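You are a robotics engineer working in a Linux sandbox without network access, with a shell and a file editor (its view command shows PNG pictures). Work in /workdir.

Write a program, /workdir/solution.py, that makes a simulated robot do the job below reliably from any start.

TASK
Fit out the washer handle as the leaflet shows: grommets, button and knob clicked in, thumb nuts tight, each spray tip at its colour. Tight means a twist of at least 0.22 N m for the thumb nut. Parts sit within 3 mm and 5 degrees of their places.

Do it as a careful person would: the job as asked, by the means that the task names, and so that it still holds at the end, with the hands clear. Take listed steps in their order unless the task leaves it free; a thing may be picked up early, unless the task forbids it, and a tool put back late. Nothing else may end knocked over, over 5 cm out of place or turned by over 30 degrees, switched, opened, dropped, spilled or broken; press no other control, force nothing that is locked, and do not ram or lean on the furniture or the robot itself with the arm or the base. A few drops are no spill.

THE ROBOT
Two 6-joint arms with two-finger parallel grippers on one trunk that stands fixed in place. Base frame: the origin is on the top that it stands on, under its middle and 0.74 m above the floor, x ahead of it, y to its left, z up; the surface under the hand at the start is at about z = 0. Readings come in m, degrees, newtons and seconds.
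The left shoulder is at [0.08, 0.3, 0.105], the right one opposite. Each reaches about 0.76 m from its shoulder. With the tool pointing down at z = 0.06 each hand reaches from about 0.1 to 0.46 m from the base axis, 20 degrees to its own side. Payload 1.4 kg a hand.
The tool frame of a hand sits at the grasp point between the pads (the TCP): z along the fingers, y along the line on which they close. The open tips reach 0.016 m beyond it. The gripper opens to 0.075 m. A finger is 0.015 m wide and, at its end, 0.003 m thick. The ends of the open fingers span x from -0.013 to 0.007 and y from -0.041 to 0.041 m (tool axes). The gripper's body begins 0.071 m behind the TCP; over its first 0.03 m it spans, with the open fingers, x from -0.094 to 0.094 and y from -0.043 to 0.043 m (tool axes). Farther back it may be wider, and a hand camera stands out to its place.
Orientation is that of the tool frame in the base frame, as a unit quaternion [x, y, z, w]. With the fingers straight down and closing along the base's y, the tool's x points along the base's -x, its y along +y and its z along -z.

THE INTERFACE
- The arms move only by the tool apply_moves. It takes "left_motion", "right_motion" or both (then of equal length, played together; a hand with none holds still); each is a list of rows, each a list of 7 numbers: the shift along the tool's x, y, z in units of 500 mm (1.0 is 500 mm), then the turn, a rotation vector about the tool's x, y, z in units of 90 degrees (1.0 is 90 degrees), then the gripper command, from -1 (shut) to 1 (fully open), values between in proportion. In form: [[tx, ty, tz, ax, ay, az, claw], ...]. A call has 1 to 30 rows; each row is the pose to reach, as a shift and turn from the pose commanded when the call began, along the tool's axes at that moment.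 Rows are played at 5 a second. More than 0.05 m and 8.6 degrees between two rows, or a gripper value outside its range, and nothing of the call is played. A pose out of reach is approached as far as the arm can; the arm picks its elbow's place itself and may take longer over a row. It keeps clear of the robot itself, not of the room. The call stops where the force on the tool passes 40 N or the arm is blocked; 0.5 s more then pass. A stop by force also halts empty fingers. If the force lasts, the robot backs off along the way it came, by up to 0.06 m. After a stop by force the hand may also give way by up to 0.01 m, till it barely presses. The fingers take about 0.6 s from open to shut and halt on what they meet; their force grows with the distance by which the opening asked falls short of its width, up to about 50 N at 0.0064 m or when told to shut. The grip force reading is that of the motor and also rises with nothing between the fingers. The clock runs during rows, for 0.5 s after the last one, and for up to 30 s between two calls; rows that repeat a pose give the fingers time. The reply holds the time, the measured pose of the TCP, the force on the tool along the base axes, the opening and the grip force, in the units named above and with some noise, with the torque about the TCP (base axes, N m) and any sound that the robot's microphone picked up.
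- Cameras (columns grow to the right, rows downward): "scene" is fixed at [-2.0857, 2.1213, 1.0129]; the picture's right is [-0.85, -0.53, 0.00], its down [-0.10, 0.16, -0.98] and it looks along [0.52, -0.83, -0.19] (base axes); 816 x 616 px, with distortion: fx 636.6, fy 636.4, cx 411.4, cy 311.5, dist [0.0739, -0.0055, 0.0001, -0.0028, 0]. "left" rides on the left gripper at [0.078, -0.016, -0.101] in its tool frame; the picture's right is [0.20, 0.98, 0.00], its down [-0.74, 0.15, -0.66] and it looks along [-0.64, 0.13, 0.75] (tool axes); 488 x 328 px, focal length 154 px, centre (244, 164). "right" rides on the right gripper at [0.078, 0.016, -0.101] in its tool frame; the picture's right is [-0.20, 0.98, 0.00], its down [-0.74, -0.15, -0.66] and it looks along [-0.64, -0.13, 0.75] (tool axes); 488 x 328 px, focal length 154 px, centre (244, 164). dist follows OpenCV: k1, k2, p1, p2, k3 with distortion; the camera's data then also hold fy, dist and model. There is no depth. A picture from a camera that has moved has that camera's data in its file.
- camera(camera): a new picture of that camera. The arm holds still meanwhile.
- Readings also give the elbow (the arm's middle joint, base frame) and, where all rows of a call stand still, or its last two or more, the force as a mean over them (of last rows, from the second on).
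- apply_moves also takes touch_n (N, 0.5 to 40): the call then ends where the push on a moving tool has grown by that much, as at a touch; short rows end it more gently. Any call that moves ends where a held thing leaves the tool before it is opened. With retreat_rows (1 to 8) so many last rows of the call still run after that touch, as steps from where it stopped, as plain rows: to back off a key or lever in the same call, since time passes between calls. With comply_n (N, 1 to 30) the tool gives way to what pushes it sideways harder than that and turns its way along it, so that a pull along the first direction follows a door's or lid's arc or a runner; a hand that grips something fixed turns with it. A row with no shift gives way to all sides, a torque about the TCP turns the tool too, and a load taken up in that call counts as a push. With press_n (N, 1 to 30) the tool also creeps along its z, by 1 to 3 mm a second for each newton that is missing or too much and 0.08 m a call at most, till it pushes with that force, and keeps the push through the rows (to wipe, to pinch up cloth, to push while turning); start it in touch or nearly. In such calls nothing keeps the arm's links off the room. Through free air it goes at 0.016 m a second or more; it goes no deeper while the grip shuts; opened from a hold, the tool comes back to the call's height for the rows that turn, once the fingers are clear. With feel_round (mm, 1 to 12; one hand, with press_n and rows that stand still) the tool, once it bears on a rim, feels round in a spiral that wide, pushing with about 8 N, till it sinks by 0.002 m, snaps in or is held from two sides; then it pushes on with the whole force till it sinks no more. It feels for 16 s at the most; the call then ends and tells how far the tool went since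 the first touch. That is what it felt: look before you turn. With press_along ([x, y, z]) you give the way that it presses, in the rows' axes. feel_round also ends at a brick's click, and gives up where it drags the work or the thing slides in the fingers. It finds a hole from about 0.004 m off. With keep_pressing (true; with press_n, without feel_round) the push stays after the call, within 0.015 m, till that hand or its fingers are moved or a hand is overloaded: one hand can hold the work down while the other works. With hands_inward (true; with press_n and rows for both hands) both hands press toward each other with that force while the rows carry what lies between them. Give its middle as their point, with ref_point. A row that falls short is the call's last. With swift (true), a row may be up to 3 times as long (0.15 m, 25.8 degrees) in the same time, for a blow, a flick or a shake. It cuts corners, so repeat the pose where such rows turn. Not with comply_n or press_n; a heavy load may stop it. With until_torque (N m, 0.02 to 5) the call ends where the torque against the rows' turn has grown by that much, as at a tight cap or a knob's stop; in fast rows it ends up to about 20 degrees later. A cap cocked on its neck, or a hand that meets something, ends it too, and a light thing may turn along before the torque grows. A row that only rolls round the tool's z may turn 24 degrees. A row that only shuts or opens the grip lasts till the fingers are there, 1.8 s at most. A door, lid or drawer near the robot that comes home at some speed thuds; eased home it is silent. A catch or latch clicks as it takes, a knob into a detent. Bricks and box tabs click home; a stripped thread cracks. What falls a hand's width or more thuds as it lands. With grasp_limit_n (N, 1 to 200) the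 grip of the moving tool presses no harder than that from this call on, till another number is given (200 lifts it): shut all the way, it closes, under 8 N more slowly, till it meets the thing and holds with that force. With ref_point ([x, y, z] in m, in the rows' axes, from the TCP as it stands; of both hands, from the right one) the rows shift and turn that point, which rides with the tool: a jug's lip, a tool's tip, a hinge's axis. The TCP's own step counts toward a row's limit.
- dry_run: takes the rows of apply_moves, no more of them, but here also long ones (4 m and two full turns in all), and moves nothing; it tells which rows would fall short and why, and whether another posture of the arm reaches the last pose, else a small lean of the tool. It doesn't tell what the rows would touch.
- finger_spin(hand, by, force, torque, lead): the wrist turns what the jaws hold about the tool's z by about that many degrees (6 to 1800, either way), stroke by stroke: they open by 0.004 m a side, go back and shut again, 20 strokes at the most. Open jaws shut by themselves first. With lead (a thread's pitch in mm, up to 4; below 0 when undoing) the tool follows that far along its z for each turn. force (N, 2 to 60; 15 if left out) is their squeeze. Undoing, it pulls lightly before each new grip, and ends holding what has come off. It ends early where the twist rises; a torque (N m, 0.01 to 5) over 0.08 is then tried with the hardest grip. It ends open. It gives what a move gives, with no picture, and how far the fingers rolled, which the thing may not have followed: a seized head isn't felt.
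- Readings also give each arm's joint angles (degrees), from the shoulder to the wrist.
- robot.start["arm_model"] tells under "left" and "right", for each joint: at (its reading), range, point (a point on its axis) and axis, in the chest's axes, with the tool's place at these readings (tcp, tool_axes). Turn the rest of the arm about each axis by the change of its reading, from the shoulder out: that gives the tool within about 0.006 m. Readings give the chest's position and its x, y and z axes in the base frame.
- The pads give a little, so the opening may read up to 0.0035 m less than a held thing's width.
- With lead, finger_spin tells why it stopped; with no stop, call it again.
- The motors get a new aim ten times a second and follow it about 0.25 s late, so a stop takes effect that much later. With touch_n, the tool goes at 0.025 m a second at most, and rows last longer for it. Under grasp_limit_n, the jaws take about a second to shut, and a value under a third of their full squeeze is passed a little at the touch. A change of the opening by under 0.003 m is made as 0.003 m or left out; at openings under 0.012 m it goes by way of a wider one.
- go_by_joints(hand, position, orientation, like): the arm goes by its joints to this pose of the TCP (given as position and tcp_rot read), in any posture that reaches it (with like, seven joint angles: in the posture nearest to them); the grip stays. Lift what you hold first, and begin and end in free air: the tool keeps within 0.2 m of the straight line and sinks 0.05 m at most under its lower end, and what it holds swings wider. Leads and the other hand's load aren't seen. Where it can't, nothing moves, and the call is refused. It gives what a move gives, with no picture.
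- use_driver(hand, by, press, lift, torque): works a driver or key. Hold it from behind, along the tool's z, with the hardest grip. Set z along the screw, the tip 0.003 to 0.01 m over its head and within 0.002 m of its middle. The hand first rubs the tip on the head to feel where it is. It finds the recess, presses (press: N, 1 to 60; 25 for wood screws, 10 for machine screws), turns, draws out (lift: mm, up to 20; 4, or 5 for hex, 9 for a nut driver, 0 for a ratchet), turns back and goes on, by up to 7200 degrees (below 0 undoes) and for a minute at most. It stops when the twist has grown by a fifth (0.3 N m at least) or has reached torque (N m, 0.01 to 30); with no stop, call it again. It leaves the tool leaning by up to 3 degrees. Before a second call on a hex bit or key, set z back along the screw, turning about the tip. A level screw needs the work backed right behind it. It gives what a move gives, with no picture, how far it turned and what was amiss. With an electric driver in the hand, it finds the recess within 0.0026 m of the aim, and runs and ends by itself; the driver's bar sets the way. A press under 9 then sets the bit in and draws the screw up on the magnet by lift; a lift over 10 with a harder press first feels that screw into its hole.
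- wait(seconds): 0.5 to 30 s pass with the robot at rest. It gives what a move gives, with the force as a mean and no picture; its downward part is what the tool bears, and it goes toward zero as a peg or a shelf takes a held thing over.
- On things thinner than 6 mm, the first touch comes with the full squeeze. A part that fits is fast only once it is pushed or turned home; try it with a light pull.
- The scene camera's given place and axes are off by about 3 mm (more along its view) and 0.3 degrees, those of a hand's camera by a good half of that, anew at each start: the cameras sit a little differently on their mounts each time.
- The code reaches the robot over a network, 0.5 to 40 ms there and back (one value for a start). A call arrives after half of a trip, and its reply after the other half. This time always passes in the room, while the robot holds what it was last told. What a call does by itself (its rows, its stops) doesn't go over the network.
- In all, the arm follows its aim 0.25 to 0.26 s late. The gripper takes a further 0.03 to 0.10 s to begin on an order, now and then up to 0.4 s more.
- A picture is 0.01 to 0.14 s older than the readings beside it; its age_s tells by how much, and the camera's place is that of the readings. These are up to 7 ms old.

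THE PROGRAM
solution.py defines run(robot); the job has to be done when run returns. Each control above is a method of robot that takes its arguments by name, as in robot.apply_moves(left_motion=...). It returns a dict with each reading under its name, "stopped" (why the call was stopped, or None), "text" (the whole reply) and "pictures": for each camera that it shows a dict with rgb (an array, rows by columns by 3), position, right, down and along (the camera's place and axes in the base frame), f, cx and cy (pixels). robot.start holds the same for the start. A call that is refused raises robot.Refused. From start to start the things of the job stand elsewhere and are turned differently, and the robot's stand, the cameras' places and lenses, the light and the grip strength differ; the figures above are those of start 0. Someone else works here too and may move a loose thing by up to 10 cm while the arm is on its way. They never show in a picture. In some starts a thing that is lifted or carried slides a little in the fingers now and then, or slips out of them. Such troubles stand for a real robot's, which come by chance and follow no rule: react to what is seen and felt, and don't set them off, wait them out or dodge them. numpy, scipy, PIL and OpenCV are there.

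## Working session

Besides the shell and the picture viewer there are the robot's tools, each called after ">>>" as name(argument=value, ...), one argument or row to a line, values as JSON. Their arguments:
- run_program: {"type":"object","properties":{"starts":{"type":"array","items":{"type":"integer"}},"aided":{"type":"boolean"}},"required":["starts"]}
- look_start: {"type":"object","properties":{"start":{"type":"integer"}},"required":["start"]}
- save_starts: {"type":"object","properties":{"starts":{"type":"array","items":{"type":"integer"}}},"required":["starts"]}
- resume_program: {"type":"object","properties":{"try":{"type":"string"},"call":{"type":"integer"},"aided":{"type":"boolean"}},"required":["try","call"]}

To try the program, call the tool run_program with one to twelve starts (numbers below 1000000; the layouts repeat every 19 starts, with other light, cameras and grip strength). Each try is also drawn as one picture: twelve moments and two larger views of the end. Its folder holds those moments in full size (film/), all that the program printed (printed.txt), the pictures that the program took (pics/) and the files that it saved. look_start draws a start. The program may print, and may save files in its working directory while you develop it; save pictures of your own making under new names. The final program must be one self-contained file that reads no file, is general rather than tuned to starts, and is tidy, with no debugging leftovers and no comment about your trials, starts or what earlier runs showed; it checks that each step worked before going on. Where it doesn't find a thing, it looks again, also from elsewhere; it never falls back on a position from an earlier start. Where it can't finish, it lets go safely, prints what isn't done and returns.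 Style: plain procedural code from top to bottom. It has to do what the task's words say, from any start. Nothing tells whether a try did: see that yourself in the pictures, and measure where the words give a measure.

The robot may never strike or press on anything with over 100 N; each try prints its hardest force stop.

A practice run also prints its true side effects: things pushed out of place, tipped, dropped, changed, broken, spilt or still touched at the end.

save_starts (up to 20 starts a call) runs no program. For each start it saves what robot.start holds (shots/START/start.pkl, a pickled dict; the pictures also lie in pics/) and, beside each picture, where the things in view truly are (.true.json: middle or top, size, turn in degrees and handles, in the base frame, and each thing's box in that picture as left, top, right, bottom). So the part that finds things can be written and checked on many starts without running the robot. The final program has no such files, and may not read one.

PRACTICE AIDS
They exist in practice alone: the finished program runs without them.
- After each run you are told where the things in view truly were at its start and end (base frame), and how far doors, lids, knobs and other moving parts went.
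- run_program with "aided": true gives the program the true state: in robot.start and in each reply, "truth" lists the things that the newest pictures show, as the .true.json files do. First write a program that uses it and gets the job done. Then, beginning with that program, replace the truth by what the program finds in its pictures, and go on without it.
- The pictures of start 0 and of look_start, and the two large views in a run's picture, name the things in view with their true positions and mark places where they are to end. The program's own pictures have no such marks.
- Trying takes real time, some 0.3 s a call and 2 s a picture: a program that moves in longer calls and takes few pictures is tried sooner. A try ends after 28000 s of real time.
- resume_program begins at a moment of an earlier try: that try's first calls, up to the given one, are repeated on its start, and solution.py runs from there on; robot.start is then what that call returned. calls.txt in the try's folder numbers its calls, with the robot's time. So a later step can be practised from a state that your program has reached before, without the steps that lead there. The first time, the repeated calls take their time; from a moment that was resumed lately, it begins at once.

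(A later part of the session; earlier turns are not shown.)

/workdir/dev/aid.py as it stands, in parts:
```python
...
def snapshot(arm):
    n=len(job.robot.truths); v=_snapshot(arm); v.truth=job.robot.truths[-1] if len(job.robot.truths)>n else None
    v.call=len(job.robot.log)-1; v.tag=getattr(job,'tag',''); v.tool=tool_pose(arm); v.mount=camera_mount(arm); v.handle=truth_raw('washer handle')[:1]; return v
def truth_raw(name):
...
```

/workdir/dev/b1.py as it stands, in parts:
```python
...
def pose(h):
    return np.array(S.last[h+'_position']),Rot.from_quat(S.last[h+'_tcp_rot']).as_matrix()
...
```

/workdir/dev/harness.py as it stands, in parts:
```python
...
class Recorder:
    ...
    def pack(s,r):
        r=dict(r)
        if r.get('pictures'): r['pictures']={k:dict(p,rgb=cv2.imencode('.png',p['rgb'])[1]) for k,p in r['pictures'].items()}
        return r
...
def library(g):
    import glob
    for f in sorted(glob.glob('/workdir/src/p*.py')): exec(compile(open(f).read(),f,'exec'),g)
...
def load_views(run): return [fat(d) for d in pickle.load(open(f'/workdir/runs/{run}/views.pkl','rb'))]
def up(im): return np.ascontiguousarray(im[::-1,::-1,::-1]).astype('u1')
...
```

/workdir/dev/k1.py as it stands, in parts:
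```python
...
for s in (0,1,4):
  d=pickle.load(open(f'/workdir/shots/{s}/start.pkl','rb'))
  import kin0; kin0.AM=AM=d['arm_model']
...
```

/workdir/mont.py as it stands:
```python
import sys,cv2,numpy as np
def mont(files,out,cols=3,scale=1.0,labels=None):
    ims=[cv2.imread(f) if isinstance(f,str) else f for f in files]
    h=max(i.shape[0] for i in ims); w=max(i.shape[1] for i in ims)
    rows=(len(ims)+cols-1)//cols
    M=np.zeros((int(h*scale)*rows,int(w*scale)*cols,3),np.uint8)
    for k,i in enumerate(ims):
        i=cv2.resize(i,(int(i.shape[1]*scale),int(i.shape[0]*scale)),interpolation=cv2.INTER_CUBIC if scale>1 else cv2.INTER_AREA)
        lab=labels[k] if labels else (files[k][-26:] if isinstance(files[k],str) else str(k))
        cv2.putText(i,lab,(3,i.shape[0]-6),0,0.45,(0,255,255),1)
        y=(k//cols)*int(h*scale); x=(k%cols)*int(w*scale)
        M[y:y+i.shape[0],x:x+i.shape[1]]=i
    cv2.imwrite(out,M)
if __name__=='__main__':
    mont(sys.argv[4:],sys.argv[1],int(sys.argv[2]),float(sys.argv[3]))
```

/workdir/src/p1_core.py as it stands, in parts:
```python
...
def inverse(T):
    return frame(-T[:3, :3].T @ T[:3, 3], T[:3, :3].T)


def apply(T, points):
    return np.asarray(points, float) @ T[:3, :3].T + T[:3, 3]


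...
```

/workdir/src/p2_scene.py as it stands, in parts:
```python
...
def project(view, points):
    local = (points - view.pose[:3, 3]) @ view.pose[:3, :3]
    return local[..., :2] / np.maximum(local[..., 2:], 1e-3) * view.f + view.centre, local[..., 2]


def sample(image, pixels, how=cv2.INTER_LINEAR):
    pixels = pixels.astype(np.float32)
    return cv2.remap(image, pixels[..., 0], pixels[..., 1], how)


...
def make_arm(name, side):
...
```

View /tmp/m.png

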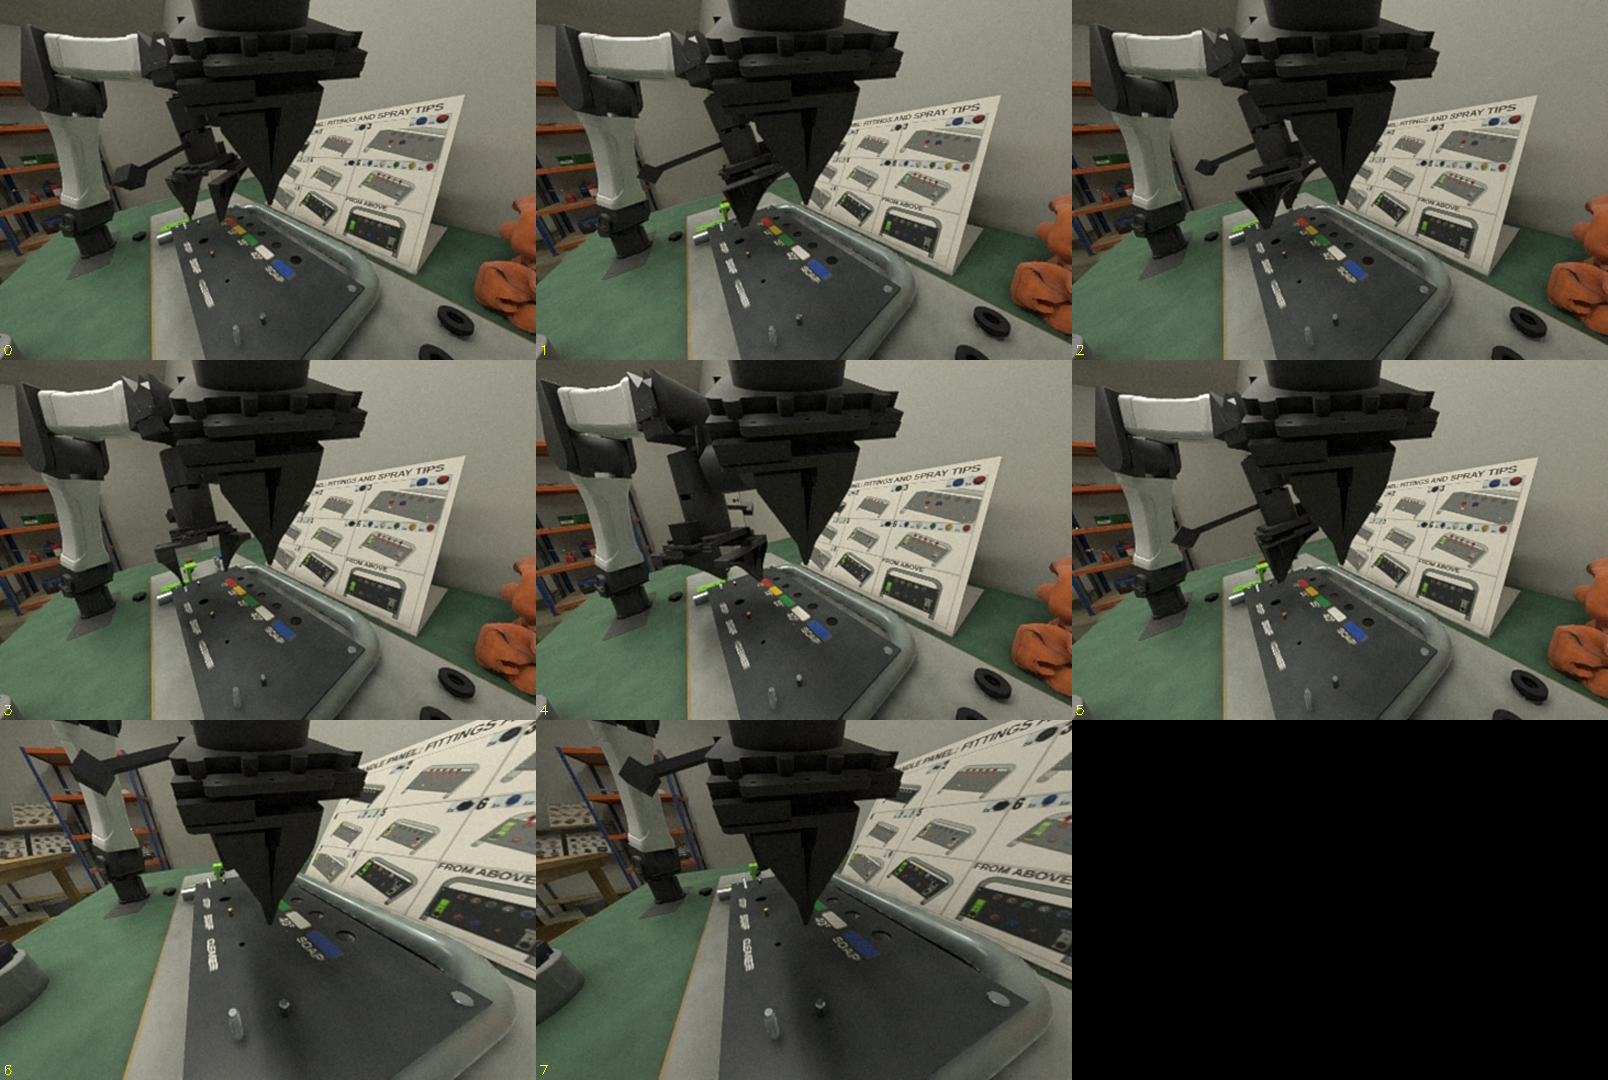

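```bash
cd /workdir/dev; cat > t1.py <<'E'
from harness import *
library(globals())
V=load_views('010_start3')
O=[v for v in V if v.tag=='other' and v.name=='right']
def plane(v,T,axes,off,r0,r1,cell=0.0004):
    a=np.arange(*r0,cell); b=np.arange(*r1,cell); P=np.zeros((len(b),len(a),3))+off; P[...,axes[0]]=a[None]; P[...,axes[1]]=b[:,None]
    im=sample(v.image,project(v,apply(T,P))[0],cv2.INTER_CUBIC)[...,::-1]
    im=(255*(np.clip(im,0,255)/255)**0.55).astype('u1').copy()
    for x in np.arange(-0.2,0.2,0.02):
        i=int((x-r0[0])/cell); j=int((x-r1[0])/cell); c=(0,0,255) if abs(x)<1e-6 else (255,150,0)
        if 0<=i<len(a): im[::3,i]=c
        if 0<=j<len(b): im[j,::3]=c
    return im
ims=[plane(O[5],O[5].other,(0,2),[0,-0.012,0],(-0.11,0.11),(-0.16,0.04)),plane(O[1],O[1].other,(0,2),[0,-0.04,0],(-0.11,0.11),(-0.16,0.04)),plane(O[3],O[3].other,(1,2),[-0.02,0,0],(-0.11,0.11),(-0.16,0.04))]
for o in (O[5],O[1],O[3]): print(apply(inverse(o.other),o.pose[:3,3]))
mont(ims,'/tmp/m.png',3,1)
mont([(255*(up(v.image)/255)**0.6).astype('u1')[20:220,100:400] for v in V[14:19]+[V[19]]],'/tmp/m2.png',3,1.8)
E
python t1.py
```

```text
[ 0.0332 -0.3104 -0.1317]
[-0.0215 -0.3187 -0.1199]
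[-0.3234 -0.0557 -0.0937]
```

View /tmp/m.png

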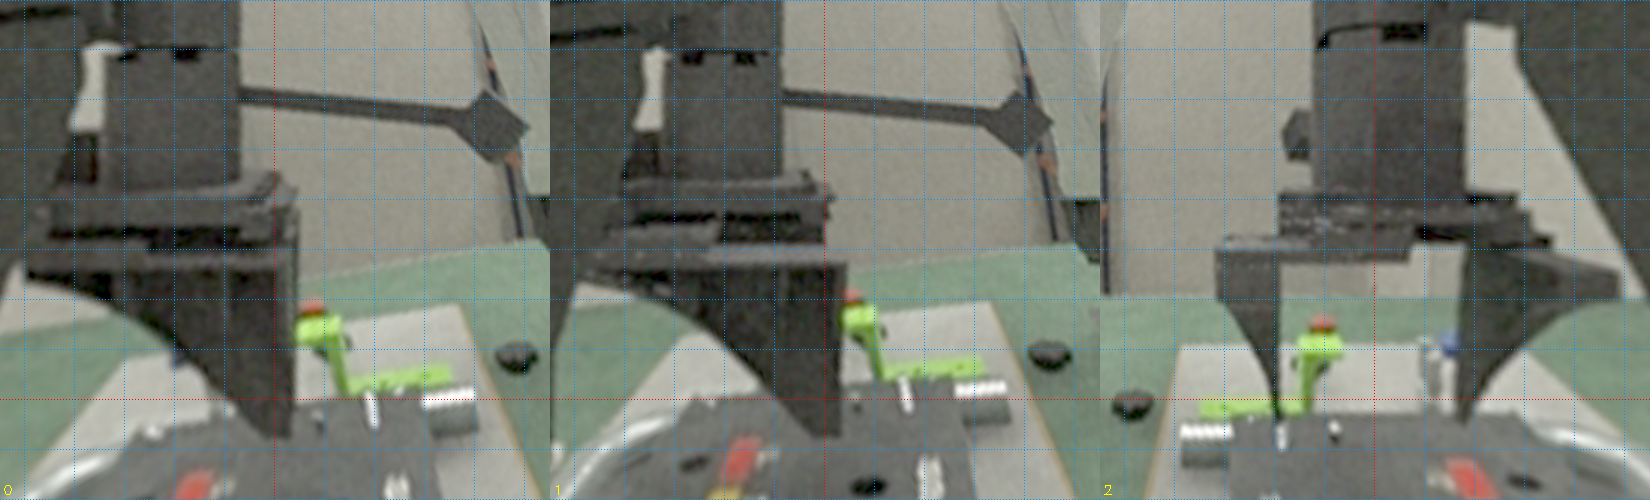

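View /tmp/m2.png

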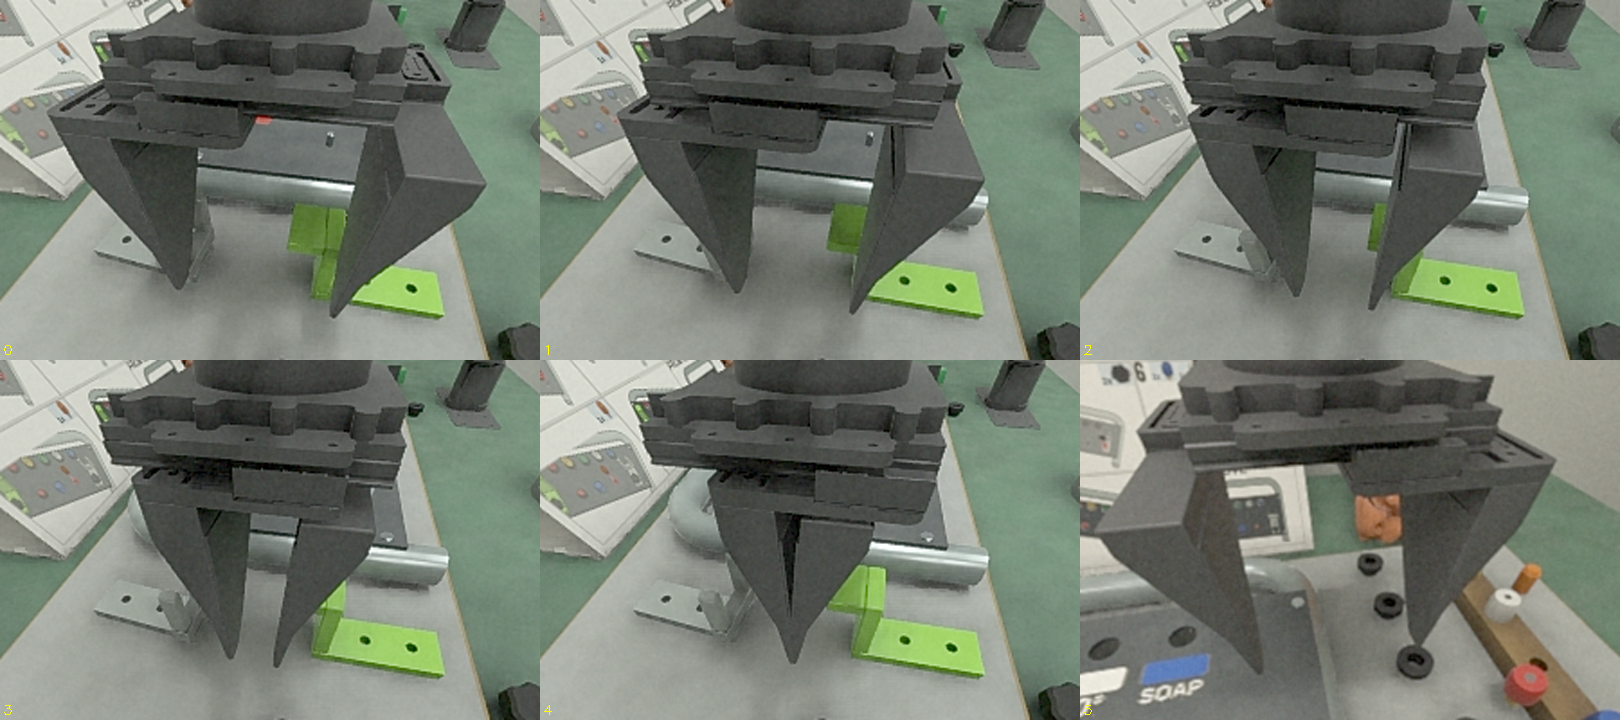

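```bash
cd /workdir/dev; cat > t1.py <<'E'
from harness import *
library(globals())
A=[]
for s in range(19):
    st=pickle.load(open(f'/workdir/shots/{s}/start.pkl','rb'))
    A+=[st['pictures']['left']['rgb'],st['pictures']['right']['rgb'][:,::-1]]
M=np.median([(a.mean(2)<0.33*np.percentile(a.mean(2)[100:200,150:330],90)+25)*255. for a in A],0)
M=np.mean([cv2.GaussianBlur((a.max(2)<62)*255.,(0,0),0.5) for a in A],0)
k=10; im=cv2.resize(M[120:190,160:320],None,fx=k,fy=k,interpolation=cv2.INTER_CUBIC); im=cv2.cvtColor(np.clip(im,0,255).astype('u1'),cv2.COLOR_GRAY2BGR)
for x in range(160,320,10): im[::3,(x-160)*k+k//2]=(0,0,255); cv2.putText(im,str(x),((x-160)*k+6,12),0,0.45,(0,255,255))
for y in range(120,190,10): im[(y-120)*k+k//2,::3]=(0,0,255); cv2.putText(im,str(y),(0,(y-120)*k+20),0,0.45,(0,255,255))
cv2.imwrite('/tmp/m.png',im)
arm=make_arm('left',1); v=Record(pose=arm.mount,f=154.5,centre=np.array([243.5,163.5]))
for p in [(0.007,-0.0375,0.016),(0.007,-0.0405,0.016),(-0.003,-0.0375,0.016),(0.007,0.0375,0.016),(0.007,0.0405,0.016),(-0.003,0.0375,0.016),(0.008,-0.0375,0),(-0.017,-0.0375,0),(0.008,0.0375,0),(-0.017,0.0375,0)]: print(p,project(v,np.array(p))[0].round(1))
for s in range(19):
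    import json
    T=[t for c in('left','right','scene') for t in json.load(open(f'/workdir/shots/{s}/pics/000_{c}.true.json'))['things']]
    h=[t for t in T if t['name']=='washer handle'][0]['centre']; o=np.array([h[0]-0.024,h[1],0])
    sh=[t for t in T if t['name']=='orange t-shirt'][:1]; P=np.array([t['centre'] for t in T if t['name'] in('spray tip','hose hook','gun holder','tip cleaner','grommet','thumb nut','stop button','soap knob')])-o
    print(s,o[:2],[(np.array(t['centre'])-o,t['size'],t['yaw']) for t in sh],P.min(0)[:2],P.max(0)[:2])
E
python t1.py
```

```text
(0.007, -0.0375, 0.016) [201.9 130.7]
(0.007, -0.0405, 0.016) [198.3 130.1]
(-0.003, -0.0375, 0.016) [201.6 140.5]
(0.007, 0.0375, 0.016) [285.2 145.6]
(0.007, 0.0405, 0.016) [288.2 146.1]
(-0.003, 0.0375, 0.016) [281.2 154.1]
(0.008, -0.0375, 0) [197.7 139.9]
(-0.017, -0.0375, 0) [197.3 163.9]
(0.008, 0.0375, 0) [289.5 155.5]
(-0.017, 0.0375, 0) [279.  176.1]Traceback (most recent call last):
  File "/workdir/dev/t1.py", line 20, in <module>
    print(s,o[:2],[(np.array(t['centre'])-o,t['size'],t['yaw']) for t in sh],P.min(0)[:2],P.max(0)[:2])
                                            ~^^^^^^^^
KeyError: 'size'
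```

View /tmp/m.png

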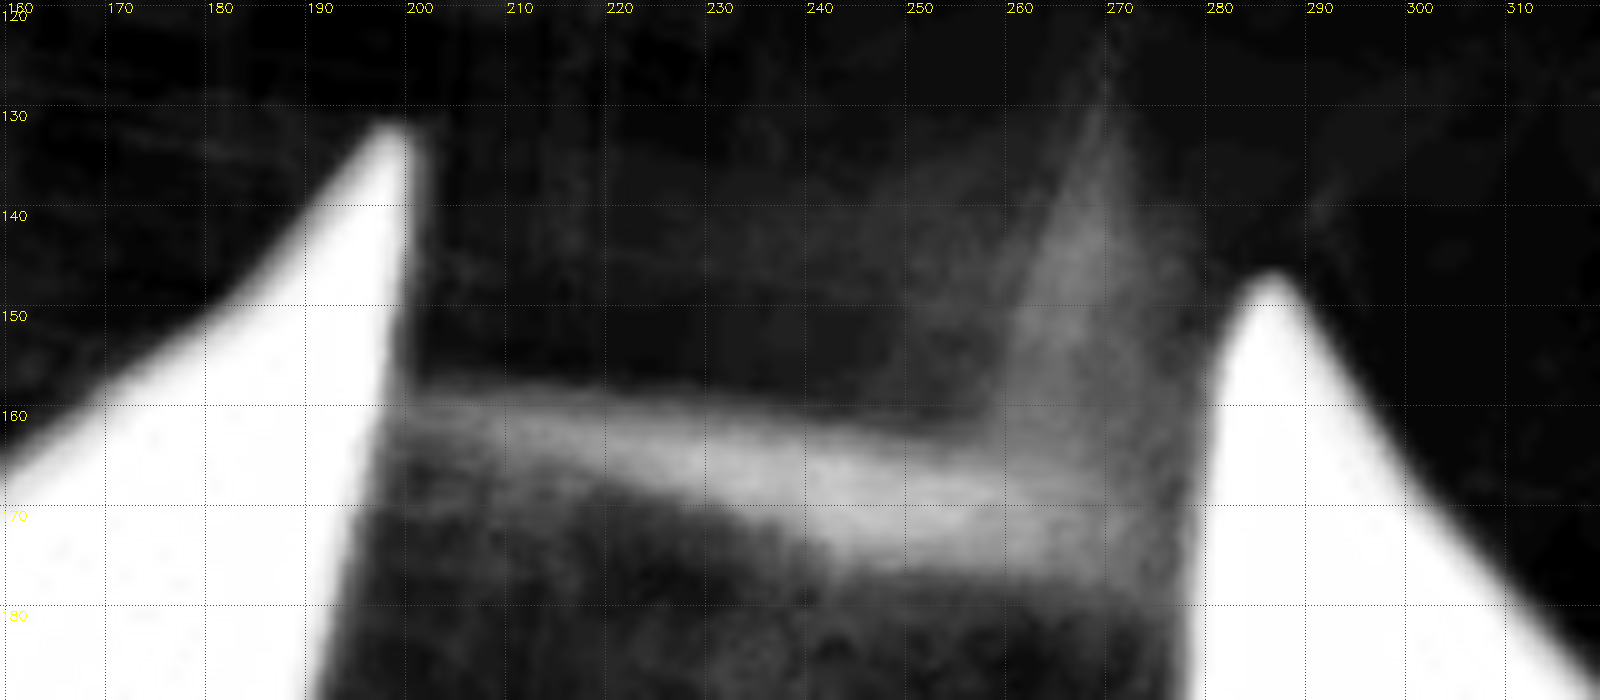

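```bash
cd /workdir/dev; cat > t1.py <<'E'
from harness import *
library(globals()); import json
arm=make_arm('left',1); M=arm.mount
def bp(p,ax,val):
    d=M[:3,:3]@np.r_[(np.array(p)-[243.5,163.5])/154.5,1]; return (M[:3,3]+d*(val-M[ax,3])/d[ax]).round(4)
for p in [(110,208),(122,192),(165,162),(182,149.3),(196.3,132.3),(197,131.5),(200.7,131.8),(284.7,147.2),(288,146.8),(290,149),(299.5,166),(310,178),(340,213),(359,248),(135,262),(155,212),(325,288)]: print(p,bp(p,0,0.0075))
for p in [(201.6,135),(200.3,150),(198.5,160),(194,180),(180,240)]: print(p,bp(p,1,-0.0375))
for p in [(275,228),(278.3,175),(280.3,158),(282.6,150.5)]: print(p,bp(p,1,0.0375))
for s in range(19):
    T=[t for c in('left','right','scene') for t in json.load(open(f'/workdir/shots/{s}/pics/000_{c}.true.json'))['things']]
    h=[t for t in T if t['name']=='washer handle'][0]['centre']; o=np.array([h[0]-0.024,h[1],0])
    sh=[t for t in T if t['name']=='orange t-shirt'][:1]; P=np.array([t['centre'] for t in T if t['name'] in('spray tip','hose hook','gun holder','tip cleaner','grommet','thumb nut','stop button','soap knob')])-o
    print(s,o[:2],[np.array(t['centre'])-o for t in sh],P.min(0)[:2],P.max(0)[:2])
print(sh)
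E
python t1.py
```

```text
(110, 208) [ 0.0075 -0.0618 -0.0627]
(122, 192) [ 0.0075 -0.0618 -0.0538]
(165, 162) [ 0.0075 -0.051  -0.0287]
(182, 149.3) [ 0.0075 -0.0452 -0.0138]
(196.3, 132.3) [ 0.0075 -0.0411  0.0112]
(197, 131.5) [ 0.0075 -0.0408  0.0126]
(200.7, 131.8) [ 0.0075 -0.0379  0.0131]
(284.7, 147.2) [0.0075 0.0361 0.0123]
(288, 146.8) [0.0075 0.0396 0.0139]
(290, 149) [0.0075 0.0408 0.0109]
(299.5, 166) [ 0.0075  0.0434 -0.0112]
(310, 178) [ 0.0075  0.0481 -0.0232]
(340, 213) [ 0.0075  0.0582 -0.0504]
(359, 248) [ 0.0075  0.0586 -0.0702]
(135, 262) [ 0.0075 -0.0417 -0.0825]
(155, 212) [ 0.0075 -0.0431 -0.0623]
(325, 288) [ 0.0075  0.0321 -0.0873]
(201.6, 135) [ 0.0031 -0.0375  0.0154]
(200.3, 150) [-0.0103 -0.0375  0.0115]
(198.5, 160) [-0.0163 -0.0375  0.0046]
(194, 180) [-0.0246 -0.0375 -0.0121]
(180, 240) [-0.0428 -0.0375 -0.0539]
(275, 228) [-0.045   0.0375 -0.0364]
(278.3, 175) [-0.0178  0.0375  0.0022]
(280.3, 158) [-0.0064  0.0375  0.0141]
(282.6, 150.5) [0.0009 0.0375 0.0165]
0 [0.265 0.24 ] [array([ 0.301, -0.374,  0.046])] [-0.195 -0.377] [0.163 0.431]
1 [0.315 0.09 ] [] [-0.184 -0.386] [0.123 0.421]
2 [0.315 0.09 ] [] [-0.181 -0.383] [0.196 0.426]
3 [ 0.315 -0.01 ] [array([ 0.301, -0.374,  0.046])] [-0.165 -0.377] [0.14  0.428]
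4 [0.315 0.14 ] [] [-0.083 -0.408] [0.178 0.449]
5 [0.315 0.09 ] [array([ 0.301, -0.374,  0.046])] [-0.191 -0.388] [0.169 0.388]
6 [0.315 0.09 ] [] [-0.165 -0.422] [0.172 0.417]
7 [0.315 0.09 ] [array([ 0.301, -0.374,  0.046])] [-0.154 -0.398] [0.14  0.447]
8 [0.313 0.095] [] [-0.162 -0.437] [0.173 0.371]
9 [0.315 0.09 ] [array([ 0.301, -0.374,  0.046])] [-0.077 -0.384] [0.164 0.421]
10 [0.315 0.19 ] [array([ 0.301, -0.374,  0.046])] [-0.21  -0.435] [0.189 0.442]
11 [0.316 0.096] [array([ 0.3  , -0.38 ,  0.046])] [-0.185 -0.391] [0.137 0.422]
12 [0.315 0.14 ] [array([ 0.301, -0.374,  0.046])] [-0.184 -0.376] [0.169 0.403]
13 [0.315 0.19 ] [] [-0.093 -0.387] [0.174 0.468]
14 [0.315 0.04 ] [array([ 0.301, -0.374,  0.046])] [-0.128 -0.429] [0.222 0.394]
15 [ 0.315 -0.01 ] [array([ 0.301, -0.374,  0.046])] [-0.158 -0.388] [0.171 0.426]
16 [0.315 0.09 ] [] [-0.191 -0.37 ] [0.158 0.405]
17 [0.315 0.09 ] [array([ 0.301, -0.374,  0.046])] [-0.125 -0.383] [0.14  0.419]
18 [0.265 0.24 ] [array([ 0.301, -0.374,  0.046])] [-0.188 -0.367] [0.178 0.412]
[{'name': 'orange t-shirt', 'centre': [0.566, -0.134, 0.046], 'corners': [[0.486, -0.229, 0.005], [0.612, -0.252, 0.01], [0.653, -0.048, 0.067], [0.471, -0.032, 0.015]], 'top_z': 0.141, 'own_corners': [[0.468, -0.091, 0.002], [0.5, -0.11, 0.001], [0.47, -0.174, 0.03], [0.47, -0.159, 0.004]], 'lies_open': 0.12, 'neck': [0.625, -0.155, 0.079], 'box': [0, 108, 30, 178]}]
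```

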